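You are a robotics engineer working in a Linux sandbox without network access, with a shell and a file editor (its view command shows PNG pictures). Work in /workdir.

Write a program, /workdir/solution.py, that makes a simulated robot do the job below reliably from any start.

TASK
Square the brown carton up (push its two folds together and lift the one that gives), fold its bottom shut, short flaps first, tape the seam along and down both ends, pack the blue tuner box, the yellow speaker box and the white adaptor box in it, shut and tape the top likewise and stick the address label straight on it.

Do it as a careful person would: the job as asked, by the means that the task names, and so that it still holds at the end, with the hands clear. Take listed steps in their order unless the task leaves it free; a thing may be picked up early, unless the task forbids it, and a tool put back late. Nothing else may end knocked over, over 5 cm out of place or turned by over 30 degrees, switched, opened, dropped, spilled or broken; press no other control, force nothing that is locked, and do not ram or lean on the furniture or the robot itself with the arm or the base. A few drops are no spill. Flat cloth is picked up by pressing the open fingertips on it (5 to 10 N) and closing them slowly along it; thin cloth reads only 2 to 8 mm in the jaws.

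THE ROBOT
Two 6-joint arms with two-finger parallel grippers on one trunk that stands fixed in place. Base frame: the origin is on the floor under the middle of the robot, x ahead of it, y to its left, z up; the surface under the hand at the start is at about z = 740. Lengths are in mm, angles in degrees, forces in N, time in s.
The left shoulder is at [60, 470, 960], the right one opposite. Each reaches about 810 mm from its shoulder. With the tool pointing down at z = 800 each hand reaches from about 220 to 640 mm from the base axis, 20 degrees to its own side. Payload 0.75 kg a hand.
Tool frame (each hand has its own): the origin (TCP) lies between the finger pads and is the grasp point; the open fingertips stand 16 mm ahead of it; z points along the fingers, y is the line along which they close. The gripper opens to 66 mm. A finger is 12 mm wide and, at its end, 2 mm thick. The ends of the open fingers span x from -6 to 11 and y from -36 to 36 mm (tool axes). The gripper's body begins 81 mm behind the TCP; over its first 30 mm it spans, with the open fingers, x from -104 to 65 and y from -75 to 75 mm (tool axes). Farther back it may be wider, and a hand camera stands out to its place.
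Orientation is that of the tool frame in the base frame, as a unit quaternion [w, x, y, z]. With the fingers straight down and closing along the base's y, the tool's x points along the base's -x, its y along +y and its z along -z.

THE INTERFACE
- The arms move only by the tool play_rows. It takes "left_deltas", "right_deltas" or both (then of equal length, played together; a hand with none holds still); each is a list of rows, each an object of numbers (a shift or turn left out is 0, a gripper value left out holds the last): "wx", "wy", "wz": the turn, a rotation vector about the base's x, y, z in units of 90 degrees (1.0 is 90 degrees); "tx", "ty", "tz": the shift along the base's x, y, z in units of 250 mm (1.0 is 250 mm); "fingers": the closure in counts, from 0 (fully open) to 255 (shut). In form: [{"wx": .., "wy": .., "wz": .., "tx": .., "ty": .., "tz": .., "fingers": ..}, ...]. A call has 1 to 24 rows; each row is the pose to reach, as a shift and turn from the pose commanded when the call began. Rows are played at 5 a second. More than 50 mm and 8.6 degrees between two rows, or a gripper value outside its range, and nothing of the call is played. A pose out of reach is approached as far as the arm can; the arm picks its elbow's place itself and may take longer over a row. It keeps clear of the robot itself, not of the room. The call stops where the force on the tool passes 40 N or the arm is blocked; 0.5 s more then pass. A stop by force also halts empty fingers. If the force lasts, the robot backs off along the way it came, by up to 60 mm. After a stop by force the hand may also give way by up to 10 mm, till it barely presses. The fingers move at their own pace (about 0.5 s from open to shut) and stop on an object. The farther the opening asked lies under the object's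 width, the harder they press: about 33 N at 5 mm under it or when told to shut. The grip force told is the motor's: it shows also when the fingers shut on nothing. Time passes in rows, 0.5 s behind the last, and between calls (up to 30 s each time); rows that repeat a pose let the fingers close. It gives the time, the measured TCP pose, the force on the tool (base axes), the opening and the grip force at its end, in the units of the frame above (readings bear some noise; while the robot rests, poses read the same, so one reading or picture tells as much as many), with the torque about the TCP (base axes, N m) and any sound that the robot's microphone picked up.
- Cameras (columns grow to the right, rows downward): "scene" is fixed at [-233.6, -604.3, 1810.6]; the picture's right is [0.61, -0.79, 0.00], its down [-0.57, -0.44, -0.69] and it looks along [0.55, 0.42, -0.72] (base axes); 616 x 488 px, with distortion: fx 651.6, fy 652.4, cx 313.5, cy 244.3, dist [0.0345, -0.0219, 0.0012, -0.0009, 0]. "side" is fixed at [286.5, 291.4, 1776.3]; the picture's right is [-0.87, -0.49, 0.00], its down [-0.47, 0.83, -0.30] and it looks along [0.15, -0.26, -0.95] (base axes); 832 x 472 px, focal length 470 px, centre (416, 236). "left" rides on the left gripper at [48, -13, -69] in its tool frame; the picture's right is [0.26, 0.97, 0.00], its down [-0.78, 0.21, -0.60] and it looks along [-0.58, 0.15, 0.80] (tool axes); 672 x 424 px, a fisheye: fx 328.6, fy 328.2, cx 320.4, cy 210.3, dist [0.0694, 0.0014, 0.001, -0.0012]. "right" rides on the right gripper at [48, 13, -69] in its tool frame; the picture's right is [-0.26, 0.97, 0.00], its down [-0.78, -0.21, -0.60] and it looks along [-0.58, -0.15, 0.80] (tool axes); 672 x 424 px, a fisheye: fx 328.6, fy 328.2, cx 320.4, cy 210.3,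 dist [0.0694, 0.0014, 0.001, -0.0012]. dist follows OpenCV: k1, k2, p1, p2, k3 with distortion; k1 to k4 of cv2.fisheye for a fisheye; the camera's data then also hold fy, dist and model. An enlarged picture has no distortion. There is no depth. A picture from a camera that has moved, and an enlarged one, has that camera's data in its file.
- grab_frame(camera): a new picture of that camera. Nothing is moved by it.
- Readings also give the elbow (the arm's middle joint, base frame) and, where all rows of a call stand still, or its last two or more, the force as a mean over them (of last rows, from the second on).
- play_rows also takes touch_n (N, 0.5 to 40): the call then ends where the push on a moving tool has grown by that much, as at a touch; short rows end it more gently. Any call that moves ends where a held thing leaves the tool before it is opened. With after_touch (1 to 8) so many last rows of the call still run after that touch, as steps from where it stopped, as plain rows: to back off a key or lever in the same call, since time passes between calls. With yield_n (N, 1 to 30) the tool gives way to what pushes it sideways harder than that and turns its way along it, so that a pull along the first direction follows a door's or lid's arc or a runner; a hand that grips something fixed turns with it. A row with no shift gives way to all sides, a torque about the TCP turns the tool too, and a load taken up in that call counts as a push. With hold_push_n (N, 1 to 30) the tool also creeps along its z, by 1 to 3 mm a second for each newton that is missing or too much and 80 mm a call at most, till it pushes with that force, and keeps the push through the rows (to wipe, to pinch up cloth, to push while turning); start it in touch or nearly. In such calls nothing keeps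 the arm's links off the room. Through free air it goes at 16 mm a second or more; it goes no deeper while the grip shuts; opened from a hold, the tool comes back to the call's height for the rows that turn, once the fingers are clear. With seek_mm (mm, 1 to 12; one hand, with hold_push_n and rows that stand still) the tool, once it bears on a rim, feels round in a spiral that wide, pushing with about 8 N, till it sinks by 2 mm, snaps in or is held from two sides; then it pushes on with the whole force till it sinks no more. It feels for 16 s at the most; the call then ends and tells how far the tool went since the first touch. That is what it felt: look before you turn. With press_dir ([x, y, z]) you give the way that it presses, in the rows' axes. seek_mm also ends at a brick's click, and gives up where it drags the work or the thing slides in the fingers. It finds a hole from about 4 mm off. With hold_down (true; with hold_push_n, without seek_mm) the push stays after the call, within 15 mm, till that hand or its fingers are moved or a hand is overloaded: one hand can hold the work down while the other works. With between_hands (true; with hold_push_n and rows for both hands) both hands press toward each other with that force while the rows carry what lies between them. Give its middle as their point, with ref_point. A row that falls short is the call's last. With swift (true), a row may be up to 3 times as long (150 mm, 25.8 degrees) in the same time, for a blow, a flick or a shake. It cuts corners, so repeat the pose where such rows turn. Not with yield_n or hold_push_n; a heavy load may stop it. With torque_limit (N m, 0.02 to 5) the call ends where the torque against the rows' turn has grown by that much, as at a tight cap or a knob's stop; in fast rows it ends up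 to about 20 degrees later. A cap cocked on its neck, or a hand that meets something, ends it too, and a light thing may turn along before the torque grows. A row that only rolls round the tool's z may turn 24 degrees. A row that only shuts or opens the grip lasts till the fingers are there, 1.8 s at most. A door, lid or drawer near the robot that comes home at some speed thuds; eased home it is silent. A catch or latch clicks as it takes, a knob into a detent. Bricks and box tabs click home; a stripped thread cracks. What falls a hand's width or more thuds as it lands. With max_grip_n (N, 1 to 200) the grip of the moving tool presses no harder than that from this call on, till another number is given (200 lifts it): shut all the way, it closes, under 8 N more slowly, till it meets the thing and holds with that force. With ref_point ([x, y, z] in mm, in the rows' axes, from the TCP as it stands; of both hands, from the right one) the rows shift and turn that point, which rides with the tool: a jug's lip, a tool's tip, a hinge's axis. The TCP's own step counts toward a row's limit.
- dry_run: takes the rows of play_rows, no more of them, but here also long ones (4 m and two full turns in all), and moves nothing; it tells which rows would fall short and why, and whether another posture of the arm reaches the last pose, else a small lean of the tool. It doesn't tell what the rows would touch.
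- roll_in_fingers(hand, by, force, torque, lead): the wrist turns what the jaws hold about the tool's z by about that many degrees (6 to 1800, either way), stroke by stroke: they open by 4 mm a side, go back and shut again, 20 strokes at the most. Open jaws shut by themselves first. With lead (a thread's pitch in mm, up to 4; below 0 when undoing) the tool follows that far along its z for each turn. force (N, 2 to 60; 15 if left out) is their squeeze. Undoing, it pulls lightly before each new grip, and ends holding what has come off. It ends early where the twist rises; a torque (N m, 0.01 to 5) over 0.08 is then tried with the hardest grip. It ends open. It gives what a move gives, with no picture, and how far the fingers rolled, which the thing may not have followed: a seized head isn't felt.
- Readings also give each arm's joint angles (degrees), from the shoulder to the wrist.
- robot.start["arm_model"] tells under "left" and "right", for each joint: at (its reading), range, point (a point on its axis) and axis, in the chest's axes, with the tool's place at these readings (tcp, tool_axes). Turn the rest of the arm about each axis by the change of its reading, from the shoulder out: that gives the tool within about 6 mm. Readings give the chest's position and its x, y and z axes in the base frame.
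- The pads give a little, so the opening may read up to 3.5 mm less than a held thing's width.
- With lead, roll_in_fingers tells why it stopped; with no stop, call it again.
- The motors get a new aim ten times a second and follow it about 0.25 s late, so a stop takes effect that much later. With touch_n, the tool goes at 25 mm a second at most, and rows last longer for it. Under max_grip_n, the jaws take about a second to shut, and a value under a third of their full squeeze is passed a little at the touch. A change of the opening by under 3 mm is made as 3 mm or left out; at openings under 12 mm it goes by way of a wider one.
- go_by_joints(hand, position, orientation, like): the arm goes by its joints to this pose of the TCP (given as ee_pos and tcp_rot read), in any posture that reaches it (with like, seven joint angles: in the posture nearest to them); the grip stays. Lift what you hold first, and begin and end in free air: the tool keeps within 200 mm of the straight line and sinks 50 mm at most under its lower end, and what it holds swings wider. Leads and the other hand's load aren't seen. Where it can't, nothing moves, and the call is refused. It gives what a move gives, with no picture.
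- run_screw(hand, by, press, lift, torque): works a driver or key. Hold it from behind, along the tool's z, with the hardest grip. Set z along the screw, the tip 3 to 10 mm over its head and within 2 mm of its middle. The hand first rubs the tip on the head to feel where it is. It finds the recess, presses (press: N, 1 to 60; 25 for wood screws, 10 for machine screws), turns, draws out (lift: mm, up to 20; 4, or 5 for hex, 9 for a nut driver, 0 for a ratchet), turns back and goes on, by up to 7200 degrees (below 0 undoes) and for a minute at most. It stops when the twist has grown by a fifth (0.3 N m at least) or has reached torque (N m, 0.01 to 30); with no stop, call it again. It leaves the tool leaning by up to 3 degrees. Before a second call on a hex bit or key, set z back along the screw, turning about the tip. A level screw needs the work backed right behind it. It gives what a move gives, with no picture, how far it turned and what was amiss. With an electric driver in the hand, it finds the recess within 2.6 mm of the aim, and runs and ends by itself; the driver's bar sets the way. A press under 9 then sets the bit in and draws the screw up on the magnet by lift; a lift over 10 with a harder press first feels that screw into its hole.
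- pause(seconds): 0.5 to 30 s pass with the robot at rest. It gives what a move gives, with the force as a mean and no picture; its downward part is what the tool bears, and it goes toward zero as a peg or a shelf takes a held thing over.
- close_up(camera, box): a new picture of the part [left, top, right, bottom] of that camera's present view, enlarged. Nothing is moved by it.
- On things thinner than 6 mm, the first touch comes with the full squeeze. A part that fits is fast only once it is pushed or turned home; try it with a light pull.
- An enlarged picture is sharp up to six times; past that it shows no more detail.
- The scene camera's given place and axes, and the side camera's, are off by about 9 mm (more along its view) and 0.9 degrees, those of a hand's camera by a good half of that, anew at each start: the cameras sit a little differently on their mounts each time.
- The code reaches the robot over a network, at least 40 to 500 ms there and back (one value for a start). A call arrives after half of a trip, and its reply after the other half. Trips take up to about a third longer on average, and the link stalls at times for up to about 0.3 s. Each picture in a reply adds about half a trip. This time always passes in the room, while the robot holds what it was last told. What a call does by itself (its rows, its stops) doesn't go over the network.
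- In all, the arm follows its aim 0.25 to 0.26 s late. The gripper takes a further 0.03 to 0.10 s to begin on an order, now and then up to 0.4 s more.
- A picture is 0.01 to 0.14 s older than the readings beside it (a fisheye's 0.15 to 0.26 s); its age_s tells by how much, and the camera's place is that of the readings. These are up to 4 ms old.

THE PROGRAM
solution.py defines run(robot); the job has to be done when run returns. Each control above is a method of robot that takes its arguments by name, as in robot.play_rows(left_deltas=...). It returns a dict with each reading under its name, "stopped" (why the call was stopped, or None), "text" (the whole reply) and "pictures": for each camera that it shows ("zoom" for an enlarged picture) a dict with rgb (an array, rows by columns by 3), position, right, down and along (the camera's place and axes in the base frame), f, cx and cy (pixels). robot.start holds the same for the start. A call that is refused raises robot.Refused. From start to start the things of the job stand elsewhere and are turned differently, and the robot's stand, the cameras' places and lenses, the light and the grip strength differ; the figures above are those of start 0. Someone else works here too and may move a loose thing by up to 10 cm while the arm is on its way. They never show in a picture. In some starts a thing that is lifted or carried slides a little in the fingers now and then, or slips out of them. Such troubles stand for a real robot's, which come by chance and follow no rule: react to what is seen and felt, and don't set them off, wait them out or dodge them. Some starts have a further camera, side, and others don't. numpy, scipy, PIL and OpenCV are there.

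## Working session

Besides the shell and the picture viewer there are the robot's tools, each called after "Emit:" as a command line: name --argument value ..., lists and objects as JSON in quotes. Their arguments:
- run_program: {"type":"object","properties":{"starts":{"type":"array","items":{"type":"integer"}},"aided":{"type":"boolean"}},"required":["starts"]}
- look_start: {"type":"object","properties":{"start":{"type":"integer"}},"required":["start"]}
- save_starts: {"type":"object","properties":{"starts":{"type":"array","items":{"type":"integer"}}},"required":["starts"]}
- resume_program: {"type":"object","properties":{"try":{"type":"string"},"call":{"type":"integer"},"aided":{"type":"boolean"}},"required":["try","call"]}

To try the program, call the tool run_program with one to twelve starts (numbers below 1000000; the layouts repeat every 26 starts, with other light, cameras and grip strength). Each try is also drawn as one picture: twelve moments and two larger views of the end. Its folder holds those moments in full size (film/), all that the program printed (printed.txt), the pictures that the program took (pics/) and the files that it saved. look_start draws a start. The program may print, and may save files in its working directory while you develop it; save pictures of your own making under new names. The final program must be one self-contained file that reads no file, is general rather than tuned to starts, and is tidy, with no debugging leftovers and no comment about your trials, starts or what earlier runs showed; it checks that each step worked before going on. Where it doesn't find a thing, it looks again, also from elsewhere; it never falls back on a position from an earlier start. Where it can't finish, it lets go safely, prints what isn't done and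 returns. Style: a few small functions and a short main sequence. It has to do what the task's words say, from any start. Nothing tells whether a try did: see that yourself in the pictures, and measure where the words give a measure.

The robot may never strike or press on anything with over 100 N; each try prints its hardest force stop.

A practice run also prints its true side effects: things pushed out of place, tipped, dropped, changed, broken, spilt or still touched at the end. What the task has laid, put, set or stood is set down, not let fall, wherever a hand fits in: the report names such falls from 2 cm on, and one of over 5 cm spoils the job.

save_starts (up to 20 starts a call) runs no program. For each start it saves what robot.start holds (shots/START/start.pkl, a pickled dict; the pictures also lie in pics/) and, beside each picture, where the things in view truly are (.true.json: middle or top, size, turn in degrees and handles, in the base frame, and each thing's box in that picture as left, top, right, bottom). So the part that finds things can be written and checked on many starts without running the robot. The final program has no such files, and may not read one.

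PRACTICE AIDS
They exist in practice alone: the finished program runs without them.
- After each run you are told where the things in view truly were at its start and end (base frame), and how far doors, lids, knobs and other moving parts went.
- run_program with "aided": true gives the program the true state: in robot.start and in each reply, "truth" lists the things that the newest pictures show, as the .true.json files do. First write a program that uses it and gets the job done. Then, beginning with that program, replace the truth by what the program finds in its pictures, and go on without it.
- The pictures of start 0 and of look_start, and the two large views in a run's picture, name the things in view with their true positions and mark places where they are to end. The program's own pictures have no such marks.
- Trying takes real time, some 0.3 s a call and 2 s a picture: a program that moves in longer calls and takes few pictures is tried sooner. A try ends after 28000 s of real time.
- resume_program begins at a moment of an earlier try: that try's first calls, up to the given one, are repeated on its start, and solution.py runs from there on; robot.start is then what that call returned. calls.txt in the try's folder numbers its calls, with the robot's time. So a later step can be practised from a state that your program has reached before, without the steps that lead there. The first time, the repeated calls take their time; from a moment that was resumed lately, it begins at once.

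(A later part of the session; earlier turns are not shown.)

```bash
cd /workdir; cat p/c_see.py p/d_things.py
```

```text
from b_arm import *


# ---------------------------------------------------------------- seeing

EDGES = np.array([(i, i | bit) for i in range(8) for bit in (1, 2, 4) if not i & bit])

# A colour is a range of tones (log red/green, log green/blue, log brightness) from lit to shaded, and a tolerance.
BROWN = (0.20, 0.31, 5.0), (0.33, 0.55, 4.0), (0.09, 0.14, 1.2)
BLUE = (-0.31, -0.34, 4.9), (-0.48, -0.47, 4.2), (0.13, 0.12, 0.9)
YELLOW = (0.16, 0.8, 5.1), (0.2, 1.1, 4.4), (0.1, 0.25, 1.0)
WHITE = (0.01, 0.03, 5.6), (0.02, 0.06, 4.9), (0.09, 0.09, 0.35)
PAPER = (0.01, 0.01, 5.7), (0.01, 0.01, 5.3), (0.09, 0.07, 0.35)
RED = (0.5, 0.0, 4.9), (1.05, 0.12, 4.2), (0.25, 0.14, 1.0)
TAPE = (0.38, 0.68, 4.9), (0.43, 0.82, 4.2), (0.1, 0.18, 1.0)
GLOSSY_TAPE = (0.3, 0.22, 4.6), (0.46, 0.8, 4.1), (0.11, 0.16, 1.0)
GREEN = (-0.30, 0.12, 4.8), (-0.38, 0.15, 4.2), (0.12, 0.1, 1.0)


def sample(image, pixels):
    flat = pixels.astype(np.float32).reshape(-1, 2)
    padded = np.pad(flat, ((0, 1000 - len(flat) % 1000), (0, 0))).reshape(-1, 1000, 2)
    values = cv2.remap(image, padded, None, cv2.INTER_LINEAR)
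    return values.reshape(-1, *image.shape[2:])[:len(flat)].reshape(pixels.shape[:-1] + image.shape[2:])


class View:
    """A hand camera's picture, with the joint readings that it was taken at."""

    def __init__(self, picture, arm, other):
        self.arm, self.lens = arm, {key: picture[key] for key in ('f', 'fy', 'cx', 'cy', 'dist')}
        self.reading = arm.ik(camera_pose(picture) @ inv(arm.given_mount), arm.reading)
        if self.reading is None:
            self.reading = arm.reading
        self.rgb = cv2.GaussianBlur(picture['rgb'].astype(np.float32), (0, 0), 0.7)
        self.others = other.balls(other.reading + other.offset)
        self.settle()

    def settle(self):
        """Works out where the camera truly was, and masks what the robot hides."""
        self.frame = self.arm.fk(self.reading + self.arm.offset) @ self.arm.mount
        self.clear = np.pad(np.ones(np.subtract(self.rgb.shape[:2], 4), np.float32), 2) * self.arm.past_fingers
        for centre, radius in zip(self.local(self.others[:, :3]), self.others[:, 3]):
            if centre[2] > 0:
                cv2.circle(self.clear, self.project(centre).astype(int).tolist(), int(1.3 * radius * self.lens['f'] / norm(centre)), 0, -1)

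    def local(self, points):
        return put(inv(self.frame), points)

    def project(self, points):
        """Pixels of points in the camera's own frame."""
        k, lens = self.lens['dist'], self.lens
        radius = np.hypot(points[..., 0], points[..., 1]) + 1e-9
        angle = np.arctan2(radius, points[..., 2])
        square = np.minimum(angle, 1.5) ** 2
        scale = angle * (1 + square * (k[0] + square * (k[1] + square * (k[2] + square * k[3])))) / radius
        return points[..., :2] * scale[..., None] * [lens['f'], lens['fy']] + [lens['cx'], lens['cy']]

    def shows(self, points):
        """For each point, whether it lies in the picture and the robot doesn't hide it."""
        return sample(self.clear, self.project(self.local(points))) > 0.99

    def tones(self):
        log = np.log(self.rgb + 8)
        return np.stack([log[..., 0] - log[..., 1], log[..., 1] - log[..., 2], log.mean(2)], 2) - self.arm.cast

    def like(self, *colours):
        """For each pixel, from 0 to 1, how well it matches one of these colours."""
        tones, best = self.tones(), 0
        for lit, shaded, tolerance in colours:
            off, span = (tones - lit) / tolerance, np.subtract(shaded, lit) / tolerance
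            off -= np.clip(off @ span / (span @ span), 0, 1)[..., None] * span
            best = np.maximum(best, np.exp(-(off ** 2).sum(2)))
        return best.astype(np.float32)


def on_edges(solid, spots):
    corners = solid.reshape(-1, 3)
    first, second, share = spots
    return corners[first] + (corners[second] - corners[first]) * share[:, None]


def outline(view, solid, spacing):
    """Spots on the outline of a solid in the camera's frame, with their pixels and outward normals."""
    corners = solid.reshape(-1, 3)
    ends = (EDGES + 8 * np.arange(len(solid))[:, None, None]).reshape(-1, 2)
    counts = np.round(norm(corners[ends[:, 0]] - corners[ends[:, 1]], axis=1) / spacing).astype(int)
    spots = (*np.repeat(ends, counts, 0).T, np.concatenate([(np.arange(n) + 0.5) / max(n, 1) for n in counts]))
    points = on_edges(solid, spots)
    aside = np.cross(points, corners[spots[1]] - corners[spots[0]])
    aside *= norm(points, axis=1, keepdims=True) / (norm(aside, axis=1, keepdims=True) + 1e-9) / view.lens['f']
    hit = np.array([np.isfinite(first_hit(points + pixels * aside, solid)) for pixels in (-2, -0.3, 0.3, 2)])
    keep = (hit[0] == hit[1]) & (hit[2] == hit[3]) & (hit[1] != hit[2])
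    points, aside = points[keep], (aside * np.where(hit[1], 1, -1)[:, None])[keep]
    pixels = view.project(points)
    normals = view.project(points + aside) - pixels
    return tuple(part[keep] for part in spots), pixels, normals / norm(normals, axis=1, keepdims=True)


def find_edges(view, like, solid, reach, spacing):
    """Where the picture has an edge of the right colour within `reach` pixels of the outline."""
    spots, pixels, normals = outline(view, solid, spacing)
    steps = np.arange(-reach - 3, reach + 3.01, 0.5)
    lines = pixels[:, None] + normals[:, None] * steps[:, None]
    alike, clear, rgb = sample(like, lines), sample(view.clear, lines), sample(view.rgb, lines)
    strength = (norm(rgb[:, 8:-4] - rgb[:, 4:-8], axis=2) * np.clip(alike[:, :-12] - alike[:, 12:], 0, 1)
                * clear[:, :-12] * clear[:, 12:])
    best = strength.argmax(1)
    good = np.nonzero((strength.max(1) > 5) & (best > 0) & (best < strength.shape[1] - 1))[0]
    before, peak, after = (strength[good, best[good] + i] for i in (-1, 0, 1))
    offsets = steps[6 + best[good]] + 0.25 * (before - after) / (before - 2 * peak + after - 1e-9)
    visible = (sample(view.clear, pixels) > 0.99).sum()
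    return tuple(part[good] for part in spots), pixels[good] + normals[good] * offsets[:, None], normals[good], visible


def misses(view, solid, edges):
    spots, pixels, normals, _ = edges
    return ((view.project(on_edges(solid, spots)) - pixels) * normals).sum(1)


def adjust(views, model, edges, x, sigma, scale):
    """Least squares on the edges found, with little weight on those that miss by more than `scale` pixels."""
    def cost(x):
        off = np.concatenate([misses(*each) for each in zip(views, model(x), edges)]) / scale
        return np.r_[0.5 * np.sign(off) * np.sqrt(np.log1p(off ** 2)), x / sigma]
    return least_squares(cost, x, x_scale=sigma, max_nfev=12).x


def fit(views, likes, model, sigma, reaches, x=None, spacing=8.0):
    """Varies x by about sigma till the solids of model(x), one for each view, lie on the edges seen.
    Gives x and the share of the visible outline that was found."""
    sigma = np.array(sigma, float)
    x = np.zeros(len(sigma)) if x is None else x
    for reach in reaches:
        edges = [find_edges(*each, reach, spacing) for each in zip(views, likes, model(x))]
        x = adjust(views, model, edges, x, sigma, max(0.7, reach / 5))
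    found = sum((np.abs(misses(*each)) < 2).sum() for each in zip(views, model(x), edges))
    return x, found / max(sum(each[3] for each in edges), 25)


def contrast(view, like, solid, shifts, cell):
    """For each shift of the solid, how much of its outline parts this colour from another, and how much is in view."""
    spots, _, normals = outline(view, solid, max(cell, 1.5) * 1.5)
    points = on_edges(solid, spots)
    pixels = view.project(points + shifts[:, None])
    across = normals * (1 + 0.7 * cell * view.lens['f'] / norm(points, axis=1, keepdims=True))
    clear = sample(view.clear, pixels - across) * sample(view.clear, pixels + across)
    return np.array([((sample(like, pixels - across) - sample(like, pixels + across)) * clear).sum(1), clear.sum(1), clear.sum(1) * 0 + len(points)])


def search(views, likes, solid, frame, span, turns, cell):
    """The level shift and turn of a frame at which the solid stands out best."""
    steps = np.arange(-int(span / cell), int(span / cell) + 1) * cell
    shifts = np.array([(x, y, 0) for x in steps for y in steps])
    best = -np.inf, frame
    for turn in turns:
        turned = about(frame[:3, 3], rz(turn)) @ frame
        parted, clear, whole = sum(contrast(view, like, view.local(put(turned, solid)), shifts @ view.frame[:3, :3], cell)
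                                   for view, like in zip(views, likes))
        score = parted / (clear + 0.2 * whole + 1)
        if score.max() > best[0]:
            best = score.max(), pose(shifts[score.argmax()]) @ turned
    return best[1]
from c_see import *


# ---------------------------------------------------------------- the things of the job

TABLE, BOARD = 740.0, 748.0
LENGTH, WIDTH, HALF, FLAP, CARD = 240.0, 170.0, 50.7, 86.5, 4.0
FRONT, LEFT, BACK, RIGHT = range(4)
TOP = HALF + CARD / 2
LYING = ry(-90)


def panel(side, wall=90.0, angle=0.0):
    """The frame of an upper flap: on the middle of its crease, x out along the flap, z off its inner face.
    The carton's frame lies in its middle, with y along the seam and z up; `wall` is the angle at its left fold."""
    slant = np.array([sin(wall), -cos(wall), 0])
    way, middle = [(Y, -slant * WIDTH), (slant, Y * LENGTH), (-Y, slant * WIDTH), (-slant, -Y * LENGTH)][side]
    inward = np.cross(way, Z)
    crease = middle / 2 - inward * CARD / 2 + Z * (HALF - CARD * (side % 2))
    return pose(crease, np.column_stack([Z, -way, inward])) @ ry(-angle)


def carton_shape(angles):
    """Walls and flaps, from the wall angle, the four upper flaps' angles and the lower flaps' common one."""
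    wall, lower, blocks = angles[0], angles[5], []
    for side, upper in enumerate(angles[1:5]):
        width, half = (LENGTH, WIDTH)[side % 2], HALF - CARD * (side % 2)
        flap = block([FLAP / 2, 0, 0], [FLAP, width - 6, CARD])
        blocks += [put(panel(side, wall), block([-half, 0, 0], [2 * half, width, CARD])),
                   put(panel(side, wall, upper), flap), put(panel(side, wall, lower), flap) * [1, 1, -1]]
    return np.array(blocks)


def disc(centre, radius, height, parts=12):
    side = 2 * radius * np.tan(np.pi / 2 / parts)
    return [put(pose(centre) @ rz(180 * i / parts), block(NONE, [1.99 * radius, side, height])) for i in range(parts)]


class Thing:
    """Something of known shape and colour, and where it is thought to be."""

    def __init__(self, name, colours, shape, frame, angles=(), balls=((0, 0, 0, 10),)):
        self.name, self.colours, self.shape, self.frame = name, colours, shape, frame
        self.angles, self.balls = np.array(angles, float), np.array(balls, float)

    def blocks(self, angles=None):
        return self.shape(self.angles if angles is None else angles) if callable(self.shape) else np.array(self.shape)

    def solid(self):
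        return put(self.frame, self.blocks())

    def place(self):
        return self.frame[:3, 3]


def locate(thing, views, span, turns, cell, give=()):
    """Looks for a thing within `span` and these turns of where it is thought to be, its angles within `give`.
    Gives its frame, its angles and the share of its outline that was found."""
    likes = [view.like(*thing.colours) for view in views]
    start = search(views, likes, thing.blocks(), thing.frame, span, turns, cell)
    start = search(views, likes, thing.blocks(), start, 15, range(-6, 7, 3), 5)
    foot = thing.solid()[..., 2].min()

    def state(x):
        frame, blocks = moved(start, np.r_[x[:2], 0, 0, 0, x[2]]), thing.blocks(thing.angles + x[3:])
        return up(frame, foot - put(frame, blocks)[..., 2].min()), blocks

    def model(x):
        solid = put(*state(x))
        return [view.local(solid) for view in views]
    sigma = np.r_[10, 10, 5, np.maximum(give, 1e-3)]
    x, found = fit(views, likes, model, sigma, (20, 14, 9, 5, 3) if len(give) else (9, 5, 3), spacing=8 if len(give) else 4)
    return state(x)[0], thing.angles + x[3:], found


# ---------------------------------------------------------------- calibration

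SURVEY = np.array([[19, -32, 123, 27, 80, -6], [94, -26, 145, -70, 57, -26], [74, -7, 128, -27, 32, 87],
                   [45, 7, 95, 16, 66, 8], [1, 42, 77, 73, 98, 67], [-1, 3, 143, 85, 66, -20]], float)
FINGER = np.array([[x, y, z] for xs, ys, z in (((-13.3, 14.6), (36.9, 49.2), -15), ((-2.4, 8), (34, 35.9), 16.9))
                   for x in xs for y in ys])


def find_mount(arm, views):
    """Where the camera truly sits, from the fingers: they are what stays dark in all its pictures."""
    view = copy.copy(views[0])
    view.rgb = np.max([each.rgb for each in views], 0)
    light = view.rgb.mean(2)
    bright, dark = np.median(light[:100]), np.percentile(light[150:], 15)
    like = np.clip(3 * ((bright + dark) / 2 - light) / (bright - dark) + 0.5, 0, 1).astype(np.float32)
    view.clear = np.ones_like(like)
    fingers = put(inv(arm.mount), [FINGER, FINGER * [1, -1, 1]])
    shifts = np.array(list(itertools.product(np.arange(-16.0, 17, 2), repeat=3)))
    rough = shifts[contrast(view, like, fingers, shifts, 1.2)[0].argmax()]
    x, _ = fit([view], [like], lambda x: [put(twist(x), fingers)], [4, 4, 7, 0.35, 0.35, 0.35], (10, 6, 3, 3), np.r_[rough, NONE], 1.5)
    arm.mount = arm.mount @ inv(twist(x))
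    arm.past_fingers = cv2.erode((like < 0.5).astype(np.float32), np.ones((7, 7)))


def find_cast(arm, views, carton):
    """How this camera tints the carton's brown."""
    spots = put(carton.frame, [(7, y, z) for y in range(-150, 151, 10) for z in range(-100, 101, 10)])
    tones = [sample(view.tones(), pixels)[sample(view.clear, pixels) > 0.99]
             for view in views for pixels in [view.project(view.local(spots))]]
    arm.cast = arm.cast + np.median(np.concatenate(tones), 0) - BROWN[0]


def own_edges(view, like, carton):
    """The flat carton's edges in one view, however far off its camera's place still is."""
    frame = search([view], [like], carton.blocks(), carton.frame, 70, range(-8, 9, 4), 10)
    solid = view.local(put(frame, carton.blocks()))
    x, _ = fit([view], [like], lambda x: [put(twist(x), solid)], [30, 30, 30, 4, 4, 4], (18, 12, 7, 4))
    return find_edges(view, like, put(twist(x), solid), 3, 8)


def reconcile(arms, pairs, carton, edges=None):
    """Finds the joints' offsets, the cameras' mounts and the things' places that make these pairs of view and thing agree.
    The flat carton may lie a little on a board. Gives the share of the outlines that is then found."""
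    things = list(dict.fromkeys(thing for _, thing in pairs))
    views, shapes = [view for view, _ in pairs], {thing: thing.blocks() for thing in things}

    def state(x):
        return ({arm: (arm.offset + part[:6], about(TIP * Z, twist(part[6:])) @ arm.mount) for arm, part in zip(arms, x[:24].reshape(2, -1))},
                {thing: moved(thing.frame, part) for thing, part in zip(things, x[24:].reshape(-1, 6))})

    def model(x):
        hands, frames = state(x)
        cameras = {view: inv(view.arm.fk(view.reading + hands[view.arm][0]) @ hands[view.arm][1]) for view in set(views)}
        return [put(cameras[view] @ frames[thing], shapes[thing]) for view, thing in pairs]
    sigma = np.concatenate([[1.5, 1.5, 1.5, 3, 3, 3, 0.7, 0.7, 0.7, 0.4, 0.4, 0.4]] * 2 + [
        [30, 30, 1.5, 0.3, 0.3, 5] if thing is carton and not edges else [30, 30, 0.1, 0.01, 0.01, 5] for thing in things])
    x = np.zeros(len(sigma))
    for scale in (40, 8) if edges else ():
        x = adjust(views, model, edges, x, sigma, scale)
    x, found = fit(views, [view.like(*thing.colours) for view, thing in pairs], model, sigma, (6, 3) if edges else (8, 5, 3), x)
    hands, frames = state(x)
    for arm, (offset, arm.mount) in hands.items():
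        arm.q, arm.offset = arm.q + offset - arm.offset, offset
    for thing in things:
        thing.frame = frames[thing]
    for view in set(views):
        view.settle()
    return found


def calibrate(arms, views, carton):
    """Finds the flat carton and, by it, how the arms and cameras truly stand."""
    for arm in arms:
        find_mount(arm, [view for view in views if view.arm is arm])
    for view in views:
        view.settle()
    carton.frame = search(views, [view.like(BROWN) for view in views], carton.blocks(), carton.frame, 225, range(-32, 33, 8), 25)
    for arm in arms:
        find_cast(arm, [view for view in views if view.arm is arm], carton)
    return reconcile(arms, [(view, carton) for view in views], carton, [own_edges(view, view.like(BROWN), carton) for view in views])
```

```bash
cd /workdir; cat p/e_bot.py p/f_carton.py
```

```text
from d_things import *


# ---------------------------------------------------------------- the robot at its table

ROOM = np.array([block([500, 0, BOARD - 50], [2000, 3000, 100]), block([-100, 0, 738], [580, 3000, 200]),
                 block([60, 470, 850], [140, 140, 380]), block([60, -470, 850], [140, 140, 380])])
SIGHT = unit([0, -0.22, 1])
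VANTAGES = (-130, 220, 380), (-30, 150, 450), (-220, 120, 330)
CLOSE = (-110, 0, 290), (-140, 90, 380), (-40, -60, 420)
SEARCHES = (24, (-6, 0, 6), 8), (132, range(-40, 41, 8), 12), (224, range(-90, 90, 10), 14)


def poised(bend):
    """An arm clear of the table, its wrist bent by this much."""
    return np.array([10, -30, 120, 0, bend, 0.0])


class Bot:
    """Both arms, and the things that they have to keep clear of."""

    def __init__(self, robot):
        self.robot = robot
        self.left, self.right = self.arms = [Arm(name, robot.start) for name in ('left', 'right')]
        self.things, self.heard = {}, []

    def other(self, arm):
        return self.right if arm is self.left else self.left

    def call(self, control, arms, **arguments):
        """A control that moves these arms."""
        try:
            reply = getattr(self.robot, control)(**arguments)
        except self.robot.Refused as refusal:
            for arm in arms:
                arm.give_in()
            raise Trouble(str(refusal))
        for arm in self.arms:
            arm.read(reply)
        self.heard += ', '.join(re.findall(r'^heard: (.*)', reply['text'], re.M)).split(', ')
        trouble = reply['stopped'] or ''.join(re.findall(r'^\w+ hand out of reach.*', reply['text'], re.M))
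        if trouble:
            for arm in arms:
                arm.give_in()
            raise Trouble(trouble)

    def paths(self, orders, mm, deg):
        """Joint angles, row by row, that take the arms through their goals in step with each other."""
        paths = [[arm.q] for arm, *_ in orders]
        for leg in range(max(len(goals) for _, goals, *_ in orders)):
            def lines(rows):
                found = [arm.line(path[-1], goals[min(leg, len(goals) - 1)], rows) for path, (arm, goals, *_) in zip(paths, orders)]
                if None in found:
                    raise Trouble('a pose is out of reach')
                return found
            sizes = [np.divide(apart(arm.fk(a), arm.fk(b)), (mm, deg)).max()
                     for (arm, *_), path, line in zip(orders, paths, lines(8)) for a, b in zip(path[-1:] + line, line)]
            paths = [path + line for path, line in zip(paths, lines(max(1, int(np.ceil(8 * max(sizes))))))]
        return [path[1:] for path in paths]

    def move(self, *orders, mm=36, deg=6.5, free=False, rest=0, **options):
        """Plays orders made by Arm.to, by at most mm and deg a row, and then `rest` still rows."""
        paths, rest = self.paths(orders, mm, deg), max(rest, 2 * free)
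        pushes = [list(np.linspace(arm.push, arm.push if push is None else push, len(path) + 1)[1:])
                  for (arm, _, _, push), path in zip(orders, paths)]
        paths, pushes = ([each + each[-1:] * rest for each in lists] for lists in (paths, pushes))
        for part in np.array_split(range(len(paths[0])), -(-len(paths[0]) // 24)):
            rows = {arm.name + '_deltas': arm.rows([path[i] for i in part], [push[i] for i in part], gap)
                    for (arm, _, gap, _), path, push in zip(orders, paths, pushes)}
            self.call('play_rows', [arm for arm, *_ in orders], **rows, **options)
        for arm, *_ in orders if free else ():
            if np.abs(arm.reading + arm.offset - arm.q).max() > 8:
                self.swing(arm, arm.q)
            arm.check_command()

    def swing(self, arm, q):
        """By the robot's own joint move, for where rows have left the arm in another posture."""
        arm.q, arm.push, arm.checks = q, NONE, 0
        arm.command = arm.aim(q)
        x, y, z, w = Rotation.from_matrix(arm.command[:3, :3]).as_quat().tolist()
        self.call('go_by_joints', [arm], hand=arm.name, position=arm.command[:3, 3].tolist(), orientation=[w, x, y, z],
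                  like=np.insert(q - arm.offset, 2, 0).tolist())

    def grip(self, arms, gap, **options):
        """A flap that slides between the closing fingers stops the call, so there is a second one."""
        try:
            self.move(*(arm.to(arm.q, gap=gap) for arm in arms), rest=3, **options)
        except Trouble:
            self.move(*(arm.to(arm.q, gap=gap) for arm in arms), rest=3, **options)

    def clearances(self, arm, path):
        """How far the arm is from everything else at each of these joint angles."""
        solid = np.concatenate([ROOM] + [thing.solid() for thing in self.things.values() if thing is not arm.holds])
        balls, other = np.array([arm.balls(q) for q in path]), self.other(arm).balls(self.other(arm).q)
        room = distance(balls[..., :3].reshape(-1, 3), solid).reshape(len(path), -1)
        mutual = (norm(balls[:, :, None, :3] - other[:, :3], axis=3) - other[:, 3]).min(2)
        return (np.minimum(room, mutual) - balls[..., 3]).min(1)

    def margin(self, arm, route):
        """By how much a route through these joint angles keeps the clearance that it should; that is less near its ends."""
        path = np.concatenate([np.linspace(a, b, 2 + int(np.abs(b - a).max() / 4)) for a, b in zip([arm.q] + route, route)])
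        clear, way = self.clearances(arm, path), np.r_[0, np.cumsum(np.abs(np.diff(path, axis=0)).max(1))]
        return (clear - np.minimum(35, np.minimum(clear[0] + way, clear[-1] + way[-1] - way))).min()

    def bend_over(self, arm, **options):
        """Takes the wrist to the other side of straight, with no row ending near that singular posture."""
        way = -np.sign(arm.q[4])
        self.travel(arm, poised(-20 * way), **options)
        self.move(arm.to(poised(arm.offset[4] - 2.1 * way)), deg=4)
        self.move(arm.to(poised(arm.offset[4] + 6.1 * way)), mm=48, deg=8.4)
        self.move(arm.to(poised(20 * way)), deg=4, free=True)

    def travel(self, arm, *poses, gap=None, bend=1, **options):
        """Through free air to these joint angles, or to the first pose in a posture that can follow the others."""
        path = poses if poses[0].ndim == 1 else arm.follow(poses, bend)
        check(path is not None, 'a pose is out of reach')
        q = path[0]
        if q[4] * arm.q[4] < 0:
            self.bend_over(arm, **options)
        routes, best = [[q]], (-np.inf, None)
        for lift in np.outer((12, 25, 45), [0, -1, 0, 0, 0, 0]):
            home = np.r_[PARK[:3], arm.q[3:]] + lift, np.r_[PARK[:3], q[3:]] + lift
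            routes += [[(arm.q + q) / 2 + lift, q], [arm.q + lift, q + lift, q], [arm.q + lift, *home, q + lift, q]]
        for route in routes:
            best = max(best, (self.margin(arm, route), route), key=lambda each: each[0])
            if best[0] > -1:
                break
        if best[0] < -30:
            raise Trouble('no free way for the %s arm' % arm.name)
        self.move(arm.to(*best[1], gap=gap, push=NONE), free=True, **options)

    def look(self, arm):
        return View(self.robot.grab_frame(camera=arm.name)['pictures'][arm.name], arm, self.other(arm))

    def vantage(self, arm, target, offset):
        """The easiest posture that aims the open hand's camera at a point from this offset, mirrored for the right arm."""
        def facing(v):
            return rz(bearing(v[0], v[1])) @ ry(bearing(v[2], norm(v[:2])))
        for inward in np.arange(0, 0.8, 0.1):
            eye = target + np.multiply(offset, [1, arm.side, 1])
            eye[:2] += inward * (arm.shoulder - eye)[:2]
            poses = [pose(eye) @ facing(target - eye) @ rz(180 + roll) @ inv(facing(arm.mount[:3, :3] @ SIGHT)) @ pose(-arm.mount[:3, 3])
                     for roll in range(-80, 81, 20)]
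            postures = [arm.follow([T])[0] for T in poses if arm.ease([T]) > 5]
            postures = [q for q in postures if self.clearances(arm, [q])[0] > 25]
            if postures:
                return min(postures, key=lambda q: norm(q[3:] - PARK[3:]))
        raise Trouble('no place to look from')

    def look_at(self, arms, target, offset):
        for arm in arms:
            self.travel(arm, self.vantage(arm, target, offset), gap=OPEN)
        return [self.look(arm) for arm in arms]

    def find(self, thing, arms, views=None, offsets=VANTAGES, give=(), enough=0.6):
        """Sees where a thing is: near where it is thought to be, else farther round, else from elsewhere."""
        for offset in ((None,) if views else ()) + offsets:
            views = views if offset is None else self.look_at(arms, thing.place(), offset)
            results = []
            for span, turns, cell in SEARCHES:
                results.append(locate(thing, views, span, turns, cell, give))
                if results[-1][2] > max(enough, 0.7):
                    break
            frame, angles, found = max(results, key=lambda result: result[2])
            if found > enough:
                thing.frame, thing.angles, self.things[thing.name] = frame, angles, thing
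                return views
        raise Trouble('the %s is not to be found' % thing.name)
from e_bot import *


# ---------------------------------------------------------------- taking stock

BOXES = (('blue tuner box', BLUE, (120, 50, 40)), ('yellow speaker box', YELLOW, (110, 42, 36)), ('white adaptor box', WHITE, (140, 54, 48)))
HANDLE, BUTT = [block([-87.7, -17, 0], [131, 21, 33])], [block([-146.5, -17, 0], [13, 19, 33])]
ROLL, HUB = disc([38, 10.3, 2.5], 54.5, 48), disc([38, 10.3, 27], 36, 2)
FEEDER_TOP = 823.0


def survey(bot):
    """Looks at the flat carton from many postures, which also shows how the arms and cameras truly stand."""
    carton = bot.carton = Thing('carton', [BROWN], carton_shape, level(450, -20, TABLE + 7) @ LYING, [2, 0, 0, 0, 0, 0])
    views = []
    for q in SURVEY:
        bot.move(*(arm.to(q) for arm in bot.arms), free=True)
        views += [bot.look(arm) for arm in bot.arms]
    if calibrate(bot.arms, views, carton) < 0.6:
        raise Trouble('the flat carton is not to be found')
    bot.things[carton.name] = carton
    take_stock(bot, views)


def take_stock(bot, views):
    """Finds the other things, and the lane between the two boards in which the carton is worked on."""
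    def find(arm, name, colours, shape, frame, enough=0.35, **more):
        thing = Thing(name, colours, shape, frame, **more)
        bot.find(thing, [arm], views, enough=enough)
        return thing
    x, y, _ = bot.carton.place()
    orders = find(bot.left, 'order board', [GREEN], [block(NONE, [220, 340, 1])], level(x + 40, y + 390, BOARD))
    bot.boxes = [find(bot.left, name, [colour], [block(NONE, size)], up(orders.frame, size[2] / 2),
                      balls=[(x, 0, 0, 36) for x in (-45, 0, 45)]) for name, colour, size in BOXES]
    bot.label = find(bot.right, 'label', [PAPER], [block(NONE, [114, 76, 0.5])], level(x + 100, y - 300, FEEDER_TOP), balls=[(30, 0, 0, 40)])
    reconcile(bot.arms, [(view, thing) for view in views for thing in bot.things.values() if view.shows(thing.solid()).sum() > 2], bot.carton)
    bot.things['feeder'] = Thing('feeder', [], [block([26, 0, -37.5], [118, 120, 75])], bot.label.frame)
    bot.gun = find(bot.right, 'tape gun', [RED, TAPE], HANDLE + ROLL, bot.label.frame @ shift(-80, -130, -46),
                   balls=[(-130, -17, 0, 25), (38, 10, 0, 60), (120, -35, 0, 40)])
    tools = Thing('packing board', [], [block(NONE, [340, 260, 1])], bot.label.frame @ shift(-70, -55, BOARD - FEEDER_TOP))
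    middle = np.array([[470, (orders.place()[1] + tools.place()[1]) / 2, BOARD]])
    left, right = (distance(middle, board.solid())[0] for board in (orders, tools))
    bot.lane = level(478, middle[0, 1] + (left - right) / 2, TABLE, np.mean([wrap(yaw_of(board.frame), 90) for board in (orders, tools)]))
    bot.lane_width = left + right


def in_lane(bot, wanted, leeway):
    """The y nearest to the wanted one that is within `leeway` of the lane's middle."""
    return np.clip(wanted, bot.lane[1, 3] - leeway, bot.lane[1, 3] + leeway)


def resting(bot, frame, height=0.0, angles=None):
    """This frame of the carton, raised or lowered till the carton's lowest corner is at this height over the table."""
    return up(frame, TABLE + height - put(frame, bot.carton.blocks(angles))[..., 2].min())


def see_carton(bot, frame=None, wall=None, upper=None, give=(1, 3, 3, 3, 3, 0)):
    """Notes how the carton should now be, then looks where it is and how far its wall and upper flaps are turned."""
    carton = bot.carton
    carton.angles[0] = carton.angles[0] if wall is None else wall
    carton.angles[1:5] = carton.angles[1:5] if upper is None else upper
    carton.frame = resting(bot, carton.frame if frame is None else frame)
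    views = bot.find(carton, bot.arms, give=give)
    carton.frame = resting(bot, carton.frame)
    return views


# ---------------------------------------------------------------- squaring the carton up

FOLD = (LENGTH + WIDTH) / 2


def floor_of(carton):
    """The level frame on the table under a carton that lies on its front wall."""
    return level(*carton.place()[:2], TABLE, yaw_of(carton.frame))


def drag_flat(bot):
    """Slides the flat carton, under the fingertips, to where both folds can be got at."""
    goal = bot.lane @ shift(y=min(0, bot.lane_width / 2 - FOLD - 24))

    def tips(F, height):
        return [F @ hand([0, y, z + height], -45 * arm.side, 12) for arm, y, z in zip(bot.arms, (160, -150), (9, 14))]
    for _ in range(3):
        start = floor_of(bot.carton)
        far, angle = apart(start, goal)
        if far < 12 and angle < 4:
            return
        for arm, *poses in zip(bot.arms, tips(start, 40), tips(start, 0), tips(goal, 0)):
            bot.travel(arm, *poses, gap=0)
        bot.move(*(arm.to(T, push=-9 * Z) for arm, T in zip(bot.arms, tips(start, 0))), mm=7)
        pull = 2 * unit(goal[:3, 3] - start[:3, 3]) - 9 * Z
        bot.move(*(arm.to(T, push=pull) for arm, T in zip(bot.arms, tips(goal, 0))), mm=10, deg=2, rest=1)
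        bot.move(*(arm.to(T, push=NONE) for arm, T in zip(bot.arms, tips(goal, 40))), mm=10)
        see_carton(bot, goal @ LYING, give=(0, 0, 0, 0, 0, 0))
    check(apart(floor_of(bot.carton), goal)[0] < 22, 'the flat carton does not slide')


def left_fold(F, y=0.0, z=0.0):
    """The shut left fingers on the table, their inner edge at the height of the left fold's crease."""
    return F @ hand([-32, FOLD + 7.5 + y, 1 + z], -90, 21, 180)


def right_fold(F, y=0.0, z=0.0, lean=7.6):
    """The right fingers astride the right fold: the inner one on the back wall, the outer one's edge in the crease."""
    return F @ hand([-32, -FOLD + y + 15 * cos(lean), 10 + z + 15 * sin(lean)], 90, lean, 90)


def press_folds(bot, F, force):
    """Pushes the folds together and lifts the right one. Tells whether the carton gave."""
    left, right = bot.arms
    inward = F[:3, 1]

    def squeeze(force, *place, **options):
        bot.move(left.to(left_fold(F), push=-force * inward - 7 * Z), right.to(right_fold(F, *place), push=force * inward), **options)
        return norm(put(left.at(), TIP * Z) - put(right.at(), [0, -15, TIP]))
    bot.travel(left, left_fold(F, 10, 40), left_fold(F), gap=0)
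    bot.travel(right, right_fold(F, -10, 40), right_fold(F), right_fold(F, 140, 160, 45), gap=30)
    bot.move(left.to(left_fold(F, 9), push=-7 * Z), right.to(right_fold(F, -10), push=-9 * Z), mm=6, rest=1)
    bot.move(left.to(left_fold(F), push=-10 * inward - 7 * Z), right.to(right_fold(F), push=10 * inward - 10 * Z), mm=2)
    flat = squeeze(12, rest=2)
    squeeze(12, 0, 18, mm=4)
    squeeze(force, 0, 20, mm=0.4, rest=2)
    squeeze(force - 4, 0, 42, mm=5)
    squeeze(17, 6, 64, 22, mm=4, deg=2)
    if flat - squeeze(12, 19, 86, 28, mm=5, rest=2) > 11:
        return True
    squeeze(8, 0, 8, 20, mm=8)
    bot.move(left.to(left_fold(F, 9), left_fold(F, 10, 40), push=NONE), right.to(right_fold(F, -10, 3), right_fold(F, -10, 40), push=NONE), mm=6)
    return False


def open_out(bot, F):
    """Works the creases loose: the right fold goes up and over till the carton is about square, and is let down again."""
    left, right = bot.arms

    def arc(walls, force, over=0):
        poses = [right_fold(F, WIDTH * (1 - cos(wall)), WIDTH * sin(wall) - 8 + over, np.interp(wall, (35, 70), (28, 45))) for wall in walls]
        bot.move(left.to(left_fold(F), push=-force * F[:3, 1] - 4 * Z), right.to(*poses, push=force * F[:3, 1]), mm=8, deg=3)
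    arc((42, 52, 62, 72, 80), 4)
    arc((70, 60, 50), 1, 7)
    bot.move(left.to(left_fold(F)), right.to(right_fold(F, 20, 130, 28), right_fold(F, -10, 150, 28), push=NONE), mm=10)
    bot.move(left.to(left_fold(F, 8), left_fold(F, 8, 90), push=NONE), mm=12)


def pop(bot):
    for force in (25, 28, 31, 34, 34):
        drag_flat(bot)
        F = floor_of(bot.carton)
        gave = press_folds(bot, F, force)
        if gave:
            open_out(bot, F)
        see_carton(bot, F @ LYING, wall=20 if gave else 2, give=(10, 1, 1, 1, 1, 0))
        if bot.carton.angles[0] > 12:
            return
    raise Trouble('the folds do not give')


def stand_up(bot):
    """Takes the half-open carton by its back bottom flap and stands it bottom up."""
    carton, arm = bot.carton, bot.left if bot.lane[1, 3] > 0 else bot.right
    wall = carton.angles[0] + 10
    goal = resting(bot, level(405, bot.lane[1, 3], 0))
    spot = [FLAP - 28, WIDTH * cos(wall) / 2, 0]

    def plan(skew):
        pinch = hand(spot, 180 + skew * arm.side, 90, -90 * arm.side)
        pick, grasp = carton.frame @ panel(BACK, carton.angles[0]) @ about(spot, ry(27)) @ pinch, panel(BACK, wall) @ pinch
        way = [resting(bot, blend(pick @ inv(grasp), goal, share), 25, [wall, 0, 0, 0, 0, 0]) @ grasp for share in np.linspace(0, 1, 6)]
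        return up(back(pick, 42), 30), back(pick, 40), pick, *way, goal @ grasp
    _, before, pick, *way, place = poses = easiest(map(plan, (30, 22, 38, 15, 26, 34, 8)), arm.ease, 15)
    bot.travel(bot.other(arm), PARK)
    bot.travel(arm, *poses, gap=50)
    bot.move(arm.to(before), free=True)
    bot.move(arm.to(pick), mm=12)
    bot.grip([arm], 0)
    check(arm.gap > 1, 'the flap is not in the fingers')
    bot.move(arm.to(*way), mm=15, deg=4)
    bot.move(arm.to(place), mm=6)
    bot.grip([arm], 40)
    bot.move(arm.to(back(place, 55)), mm=15)
    see_carton(bot, goal, wall=wall, give=(10, 3, 3, 3, 3, 0))


def shear(bot, sides, along, furthest, last):
    """Each hand takes the long flap of its side, this far from the middle; they shear the carton to the furthest angle and set it down at the last."""
    start, first = bot.carton.frame, bot.carton.angles[0]

    def held(wall, x=390):
        return resting(bot, level(x, in_lane(bot, 0, bot.lane_width / 2 - 115 - WIDTH / 2 * abs(cos(wall))), 0))
    goal = held(last, 405)
    out = [(blend(start, held(wall), min(1, i / 3)), wall) for i, wall in enumerate(np.linspace(first, furthest, 7))]
    home = [(held(wall), wall) for wall in np.linspace(furthest, last, 4)[1:-1]] + [(goal, last)]

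    def plan(arm, side, lean):
        def grasp(frame, wall, height=0.0):
            return frame @ hand(put(panel(side, wall), [FLAP - 22 + height, 0, 0]) + arm.side * along * Y, -90 * arm.side, lean, 180)
        return [grasp(start, first, 50), grasp(start, first), *(grasp(*stage, 8) for stage in out + home), grasp(goal, last), grasp(goal, last, 50)]
    plans = [easiest((plan(arm, side, lean) for lean in (35, 42, 49, 56)), arm.ease, 8) for arm, side in zip(bot.arms, sides)]

    def move(begin, end, **options):
        bot.move(*(arm.to(*poses[begin:end]) for arm, poses in zip(bot.arms, plans)), **options)
    for arm, poses in zip(bot.arms, plans):
        bot.travel(arm, *poses, gap=40)
    move(1, 2, mm=12)
    bot.grip(bot.arms, 0)
    check(min(arm.gap for arm in bot.arms) > 1, 'the long flaps are not in the fingers')
    move(2, -5, mm=10, rest=2)
    move(-5, -2, mm=10)
    move(-2, -1, mm=4, rest=1)
    bot.grip(bot.arms, 40)
    move(-1, None, mm=15)
    see_carton(bot, goal, wall=last, give=(8, 3, 3, 3, 3, 0))


def square(bot):
    """Shears the carton so far past square that it springs back to square."""
    carton = bot.carton
    if carton.angles[0] < 52:
        shear(bot, (FRONT, BACK), 22, 112, 60)
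    if carton.angles[0] < 82:
        shear(bot, (BACK, FRONT), 45, 140, 90)
    if carton.angles[0] > 94:
        shear(bot, (FRONT, BACK), 45, 46, 90)
    check(80 < carton.angles[0] < 96, 'the carton is not square')
```

```bash
cd /workdir; cat p/g_flaps.py p/i_pack.py
```

```text
from f_carton import *


# ---------------------------------------------------------------- moving the square carton

def carry(bot, goal, lift):
    """Takes the carton by its upright front flap and sets it down at the goal."""
    start, right = bot.carton.frame, bot.right
    grasp = hand(put(panel(FRONT), [FLAP - 27, 0, 0]), 90, 25, 180)
    way = [up(blend(start, goal, share), lift) @ grasp for share in np.linspace(0, 1, 4)]
    bot.travel(right, up(start @ grasp, 55), start @ grasp, *way, gap=46)
    bot.move(right.to(start @ grasp), mm=12)
    bot.grip([right], 0)
    held = right.gap > 1
    if held:
        bot.move(right.to(*way), mm=12, deg=4)
        bot.move(right.to(goal @ grasp), mm=4, rest=1)
    bot.grip([right], 46)
    bot.move(right.to(up(right.goal(), 42)), mm=15)
    see_carton(bot, goal if held else start)


def bring(bot, x, y, yaw, lift):
    goal = resting(bot, level(x, y, 0, yaw))
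    for _ in range(3):
        far, angle = apart(bot.carton.frame, goal)
        if far < 18 and angle < 6:
            return
        carry(bot, goal, lift)
    check(apart(bot.carton.frame, goal)[0] < 30, 'the carton does not come along')


def bring_to_tape(bot, lift):
    bring(bot, 400, in_lane(bot, -30, bot.lane_width / 2 - 160), 57, lift)


def turn_back(bot):
    """Turns the taped carton, between both hands, till its seam runs across the table again, and slides it along the seam."""
    start = bot.carton.frame
    turned, goal = (resting(bot, level(start[0, 3], y, 0)) for y in (start[1, 3], in_lane(bot, -30, 10)))

    def ends(frame, off=0.0):
        askew = np.clip(sin(yaw_of(frame)) / 0.73, 0, 1)
        return frame @ hand([0, 129 + off, 0], -90, 28), frame @ hand([0, -128 - off, 0], 90 - 42 * askew, 54 - 9 * askew, -40 * askew)
    way = [ends(blend(start, turned, share)) for share in (0.25, 0.5, 0.75, 1)] + [ends(goal)]
    for arm, gap, *poses in zip(bot.arms, (OPEN, 0), ends(start, 30), *way):
        bot.travel(arm, up(poses[0], 60), *poses, gap=gap)
    bot.move(*(arm.to(T) for arm, T in zip(bot.arms, ends(start, 20))), mm=20, free=True)
    bot.move(*(arm.to(T, push=-6 * arm.side * start[:3, 1]) for arm, T in zip(bot.arms, ends(start))), mm=6)
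    bot.move(*(arm.to(*poses, push=-6 * arm.side * Y) for arm, *poses in zip(bot.arms, *way[:-1])), mm=12, deg=4, rest=2)
    bot.move(*(arm.to(T) for arm, T in zip(bot.arms, way[-1])), mm=10, rest=1)
    bot.move(*(arm.to(T, up(T, 90), push=NONE) for arm, T in zip(bot.arms, ends(goal, 22))), mm=12)
    see_carton(bot, goal)
    check(abs(yaw_of(bot.carton.frame)) < 20, 'the carton is not turned back')


def quarter_turn(bot, spot, lean, roll, x):
    """Pinches the carton's ends at `spot` and rolls it a quarter turn toward the robot: the left hand turns it, the right is its pivot."""
    start, (left, right) = bot.carton.frame, bot.arms
    seam, pivot = start[:3, 1], put(start, [spot[0], 0, spot[1]])

    def rolled(angle, height, there=1):
        turn = about(pivot, twist(np.r_[NONE, -angle * seam]))
        return resting(bot, shift(*there * ([x, bot.lane[1, 3] - 12] - pivot[:2])) @ turn @ start, height)

    def ends(frame, off=0.0):
        return (frame @ hand([spot[0], 124 + off + 6 * abs(sin(lean)), spot[1]], -90, 90 + lean, roll),
                hand(put(frame, [spot[0], -125 - off, spot[1]]), yaw_of(start) + 90, 78))
    goal = rolled(90, 0)
    way = [ends(frame) for frame in [rolled(0, 14, 0)] + [rolled(angle, 14) for angle in (0, 22, 45, 60, 75, 90)]]
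    for arm, gap, *poses in zip(bot.arms, (OPEN, 0), ends(start, 18), *way):
        bot.travel(arm, up(poses[0], 70), *poses, gap=gap, bend=-arm.side)
    bot.move(*(arm.to(T) for arm, T in zip(bot.arms, ends(start, 16))), mm=15, free=True)
    bot.move(*(arm.to(T, push=-14 * arm.side * seam) for arm, T in zip(bot.arms, ends(start))), mm=3, rest=1)
    bot.move(*(arm.to(*poses) for arm, *poses in zip(bot.arms, *way)), mm=6, deg=4)
    bot.move(*(arm.to(T) for arm, T in zip(bot.arms, ends(goal))), mm=4, rest=1)
    bot.move(*(arm.to(T, push=NONE) for arm, T in zip(bot.arms, ends(goal, 15))), mm=5)
    bot.move(*(arm.to(up(T, 70)) for arm, T in zip(bot.arms, ends(goal, 18))), mm=20)
    see_carton(bot, goal, give=(1, 1, 1, 1, 1, 3))


def lay_down(bot):
    quarter_turn(bot, (35, -5), 0, 0, 410)


def set_upright(bot):
    quarter_turn(bot, (30, -26), 12, 180, 375)
    carton = bot.carton
    carton.frame, carton.angles = carton.frame @ ry(180), np.array([90, 0, 0, 0, 0, 90.0])


# ---------------------------------------------------------------- folding the flaps

POKE_GAPS = 0, 44, 0, 44


def poke(frame, side, angle, radius=65, off=2.0, along=0.0):
    """The fingers on the outside of an upper flap that stands at this angle. A short flap is pushed
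    with the edge of one pad, as its friction keeps the open tube from folding flat again."""
    spot = put(panel(side, 90, angle), [radius, 0, -off]) + along * Y
    if side % 2:
        way = side - 2
        return frame @ hand(spot, 90 * way, np.interp(angle, (90, 125), (38, 25)), 90 * way) @ shift(y=way * POKE_GAPS[side] / 2)
    return frame @ hand(spot, 40 if side == FRONT else 230, 40, 180)


def pokes(frame, side, angles, along=0.0):
    return [poke(frame, side, angle, np.interp(angle, (45, 90), (66, 60)), along=along) for angle in angles]


def reach_flap(bot, arm, side, along=0.0):
    frame = bot.carton.frame
    bot.travel(arm, poke(frame, side, 0, 125, 28, along), *pokes(frame, side, (0, 45, 100), along), gap=POKE_GAPS[side])
    bot.move(arm.to(poke(frame, side, 0, 66, 22, along)), free=True)


def fold_pair(bot, sides, furthest):
    """Folds two facing flaps in at once, so that the pushes cancel, and lets them spring back."""
    frame = bot.carton.frame
    for arm, side in zip(bot.arms, sides):
        reach_flap(bot, arm, side)
    bot.move(*(arm.to(*pokes(frame, side, np.minimum((0, 20, 45, 70, 100, 125), most))) for arm, side, most in zip(bot.arms, sides, furthest)), mm=9)
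    bot.move(*(arm.to(*pokes(frame, side, np.minimum((100, 70, 45), most)), poke(frame, side, 25, 120))
               for arm, side, most in zip(bot.arms, sides, furthest)), mm=14)


def crease(bot, arms):
    """Pinches each arm's short flap flat against its wall; after that it stays down by itself."""
    def astride(arm, depth):
        return bot.carton.frame @ hand(put(panel(2 - arm.side), [-depth, 0, 0]) + 6 * X, 0, 12)
    for arm in arms:
        bot.travel(arm, astride(arm, -105), astride(arm, 30), gap=OPEN)
    bot.move(*(arm.to(astride(arm, -45)) for arm in arms), free=True)
    bot.move(*(arm.to(astride(arm, 30)) for arm in arms), mm=10)
    for gap in (27, 10, OPEN):
        bot.grip(arms, gap)
    bot.move(*(arm.to(astride(arm, -105)) for arm in arms), mm=15)


def fold_bottom_short_flaps(bot):
    fold_pair(bot, (LEFT, RIGHT), (125, 125))
    see_carton(bot, upper=(0, 66, 0, 66), give=(1, 3, 8, 3, 8, 0))
    crease(bot, bot.arms)
    see_carton(bot, upper=(0, 100, 0, 100), give=(1, 3, 8, 3, 8, 0))


def fold_top_short_flaps(bot):
    """The boxes lie under the left flap, so only the right one can be pinched."""
    fold_pair(bot, (LEFT, RIGHT), (98, 125))
    see_carton(bot, upper=(0, 50, 0, 66), give=(1, 3, 8, 3, 8, 0))
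    crease(bot, [bot.right])
    see_carton(bot, upper=(0, 50, 0, 95), give=(1, 3, 8, 3, 8, 0))


def holding(frame, height, along=72):
    """The open left fingers, one on each long flap."""
    return frame @ hand([0, along, TOP + height], -90, 43)


def hold_shut(bot):
    frame, left = bot.carton.frame, bot.left
    bot.travel(left, holding(frame, 100), holding(frame, 0), gap=OPEN)
    bot.move(left.to(holding(frame, 0)), mm=8)
    bot.move(left.to(left.q, push=-12 * Z), rest=2)
    check(left.at()[2, 3] - left.goal()[2, 3] < 18, 'the long flaps do not go down')
    bot.carton.angles[1:5] = 88


def fold_bottom_long_flaps(bot):
    bring_to_tape(bot, 12)
    fold_pair(bot, (BACK, FRONT), (100, 100))
    see_carton(bot, upper=(48, 95, 48, 95), give=(1, 10, 1, 10, 1, 0))
    check(bot.carton.angles[[1, 3]].min() > 30, 'the long flaps are not folded')


def fold_top_long_flaps(bot):
    """The left hand keeps its short flap down till the right one has folded the front flap over it."""
    bring_to_tape(bot, 4)
    frame, (left, right) = bot.carton.frame, bot.arms

    def press(angle, radius):
        return frame @ hand(put(panel(LEFT, 90, angle), [radius, 0, -2]) + 30 * X, 180, 10, 180)
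    bot.travel(left, up(press(30, 65), 70), press(30, 65), press(99, 58), gap=0)
    reach_flap(bot, right, FRONT, -40)
    bot.move(left.to(press(30, 65)), mm=20, free=True)
    bot.move(left.to(press(55, 62), press(80, 60), press(99, 58)), mm=8)
    bot.move(left.to(left.q, push=-10 * Z), rest=2)
    bot.move(right.to(*pokes(frame, FRONT, (0, 20, 45, 70, 90), -40)), mm=8)
    bot.move(right.to(right.q, push=-10 * Z), rest=2)
    bot.move(left.to(press(88, 58), up(press(88, 58), 90), push=NONE), mm=15)
    bot.carton.angles[1:5] = 88, 90, 0, 90
    reach_flap(bot, left, BACK, 30)
    bot.move(left.to(*pokes(frame, BACK, (0, 20, 45, 70, 100), 30)), mm=8)
    bot.move(left.to(*pokes(frame, BACK, (70, 45), 30), poke(frame, BACK, 25, 120, along=30)), mm=12)
    bot.carton.angles[1 + BACK] = 48
    hold_shut(bot)
    bot.move(right.to(poke(frame, FRONT, 70, along=-40), poke(frame, FRONT, 45, 110, along=-40), push=NONE), mm=12)
from h_tape import *


# ---------------------------------------------------------------- packing

FLOOR = -HALF + 1.5 * CARD
BERTHS = (55, 3, 12), (61, 43, 13), (-8, -2, 0)


def pack_box(bot, box, berth):
    """Lays a box crosswise in the carton. A berth is its place along the seam, its height over the floor and its tilt."""
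    left, frame, (along, height, tilt) = bot.left, bot.carton.frame, berth
    bot.find(box, [left], offsets=CLOSE, enough=0.45)
    length, width, thickness = np.ptp(box.blocks()[0], axis=0)
    grasp = hand([28, 0, thickness / 2 - 18], 0, 25)
    over = frame @ shift(0, 25, FLOOR + 195) @ grasp
    mouth = frame @ shift(0, along - tilt / 2, FLOOR + 125) @ rx(tilt) @ grasp
    rest = frame @ shift(0, along, FLOOR + height + (thickness + width * sin(tilt)) / 2) @ rx(tilt) @ grasp
    picks = sorted((box.frame @ rz(turn) @ grasp for turn in (0, 180)), key=lambda T: apart(T, over)[1])
    pick = easiest((T @ rx(skew) for skew in (0, 6, -6, 12, -12, 18, -18, 24, -24) for T in picks), lambda T: left.ease([up(T, 65), T]))
    bot.travel(left, up(pick, 65), pick, gap=OPEN)
    bot.move(left.to(up(pick, 35)), free=True)
    bot.move(left.to(pick), mm=8)
    bot.grip([left], 0, max_grip_n=15)
    bot.grip([left], 0)
    check(abs(left.gap - width) < 6, 'the %s is not in the fingers' % box.name)
    left.take(box, inv(grasp), 0.15)
    bot.move(left.to(up(pick, 65)), mm=10)
    bot.travel(left, over, mouth, rest, mm=25)
    bot.move(left.to(mouth), mm=12, free=True)
    bot.move(left.to(rest), mm=8)
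    bot.grip([left], width + 8)
    left.take(None)
    del bot.things[box.name]
    bot.move(left.to(mouth, over), mm=14)


def pack(bot):
    see_carton(bot)
    bring(bot, 395, max(-15, in_lane(bot, -10, 60)), 0, 8)
    for box, berth in zip(bot.boxes, BERTHS):
        pack_box(bot, box, berth)
    see_carton(bot)


# ---------------------------------------------------------------- labelling

def by_edge(frame, x, z, pitch):
    """The right fingers, one above the other, at the label's near end."""
    return frame @ shift(x, 0, z) @ ry(pitch) @ hand(NONE, -30, 90, 90)


def stick_label(bot):
    left, right, label = bot.left, bot.right, bot.label
    spot = bot.carton.frame @ level(-45, 0, TOP, 90)

    def dab(x, z):
        return spot @ hand([x, 0, z], 180, 43)
    bot.find(label, [right], offsets=CLOSE)
    bot.travel(right, by_edge(label.frame, -90, 40, 38), by_edge(label.frame, -80, 0, 38), by_edge(label.frame, -41, 0, 38), gap=27)
    bot.move(right.to(by_edge(label.frame, -70, 0, 38)), mm=12, free=True)
    bot.move(right.to(by_edge(label.frame, -41, 0, 38)), mm=6)
    bot.grip([right], 0)
    bot.move(right.to(by_edge(label.frame, -46, 20, 38), by_edge(label.frame, -51, 55, 38), by_edge(label.frame, -90, 110, 30)), mm=8)
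    bot.travel(left, dab(110, 110), dab(40, 0), dab(-40, 0), gap=40)
    bot.travel(right, by_edge(spot, -15, 130, 25), by_edge(spot, -33, 10, 40))
    bot.move(right.to(by_edge(spot, -15, 70, 25)), mm=15, free=True)
    bot.move(right.to(by_edge(spot, -23, 45, 27), by_edge(spot, -30, 25, 32), by_edge(spot, -33, 10, 40)), mm=5)
    bot.move(left.to(dab(35, 25)), free=True)
    bot.move(left.to(dab(35, 0), push=-8 * Z), mm=5, rest=1)
    bot.grip([right], 12)
    bot.move(right.to(by_edge(spot, -62, 12, 40), by_edge(spot, -90, 25, 40)), mm=5)
    bot.move(right.to(by_edge(spot, -130, 110, 40)), free=True)
    for last, x in ((35, 0), (0, -38)):
        bot.move(left.to(dab(last, 14), dab(x, 14), push=NONE), mm=10)
        bot.move(left.to(dab(x, 0), push=-8 * Z), mm=5, rest=1)
    bot.move(left.to(dab(-38, 30), dab(20, 100), push=NONE), mm=12)
    see_carton(bot)


# ---------------------------------------------------------------- the job

STEPS = (survey, pop, stand_up, square, fold_bottom_short_flaps, fold_bottom_long_flaps, tape, turn_back, lay_down, set_upright,
         pack, fold_top_short_flaps, fold_top_long_flaps, tape, stick_label)


def run(robot):
    bot = Bot(robot)
    for step in STEPS:
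        step(bot)
```

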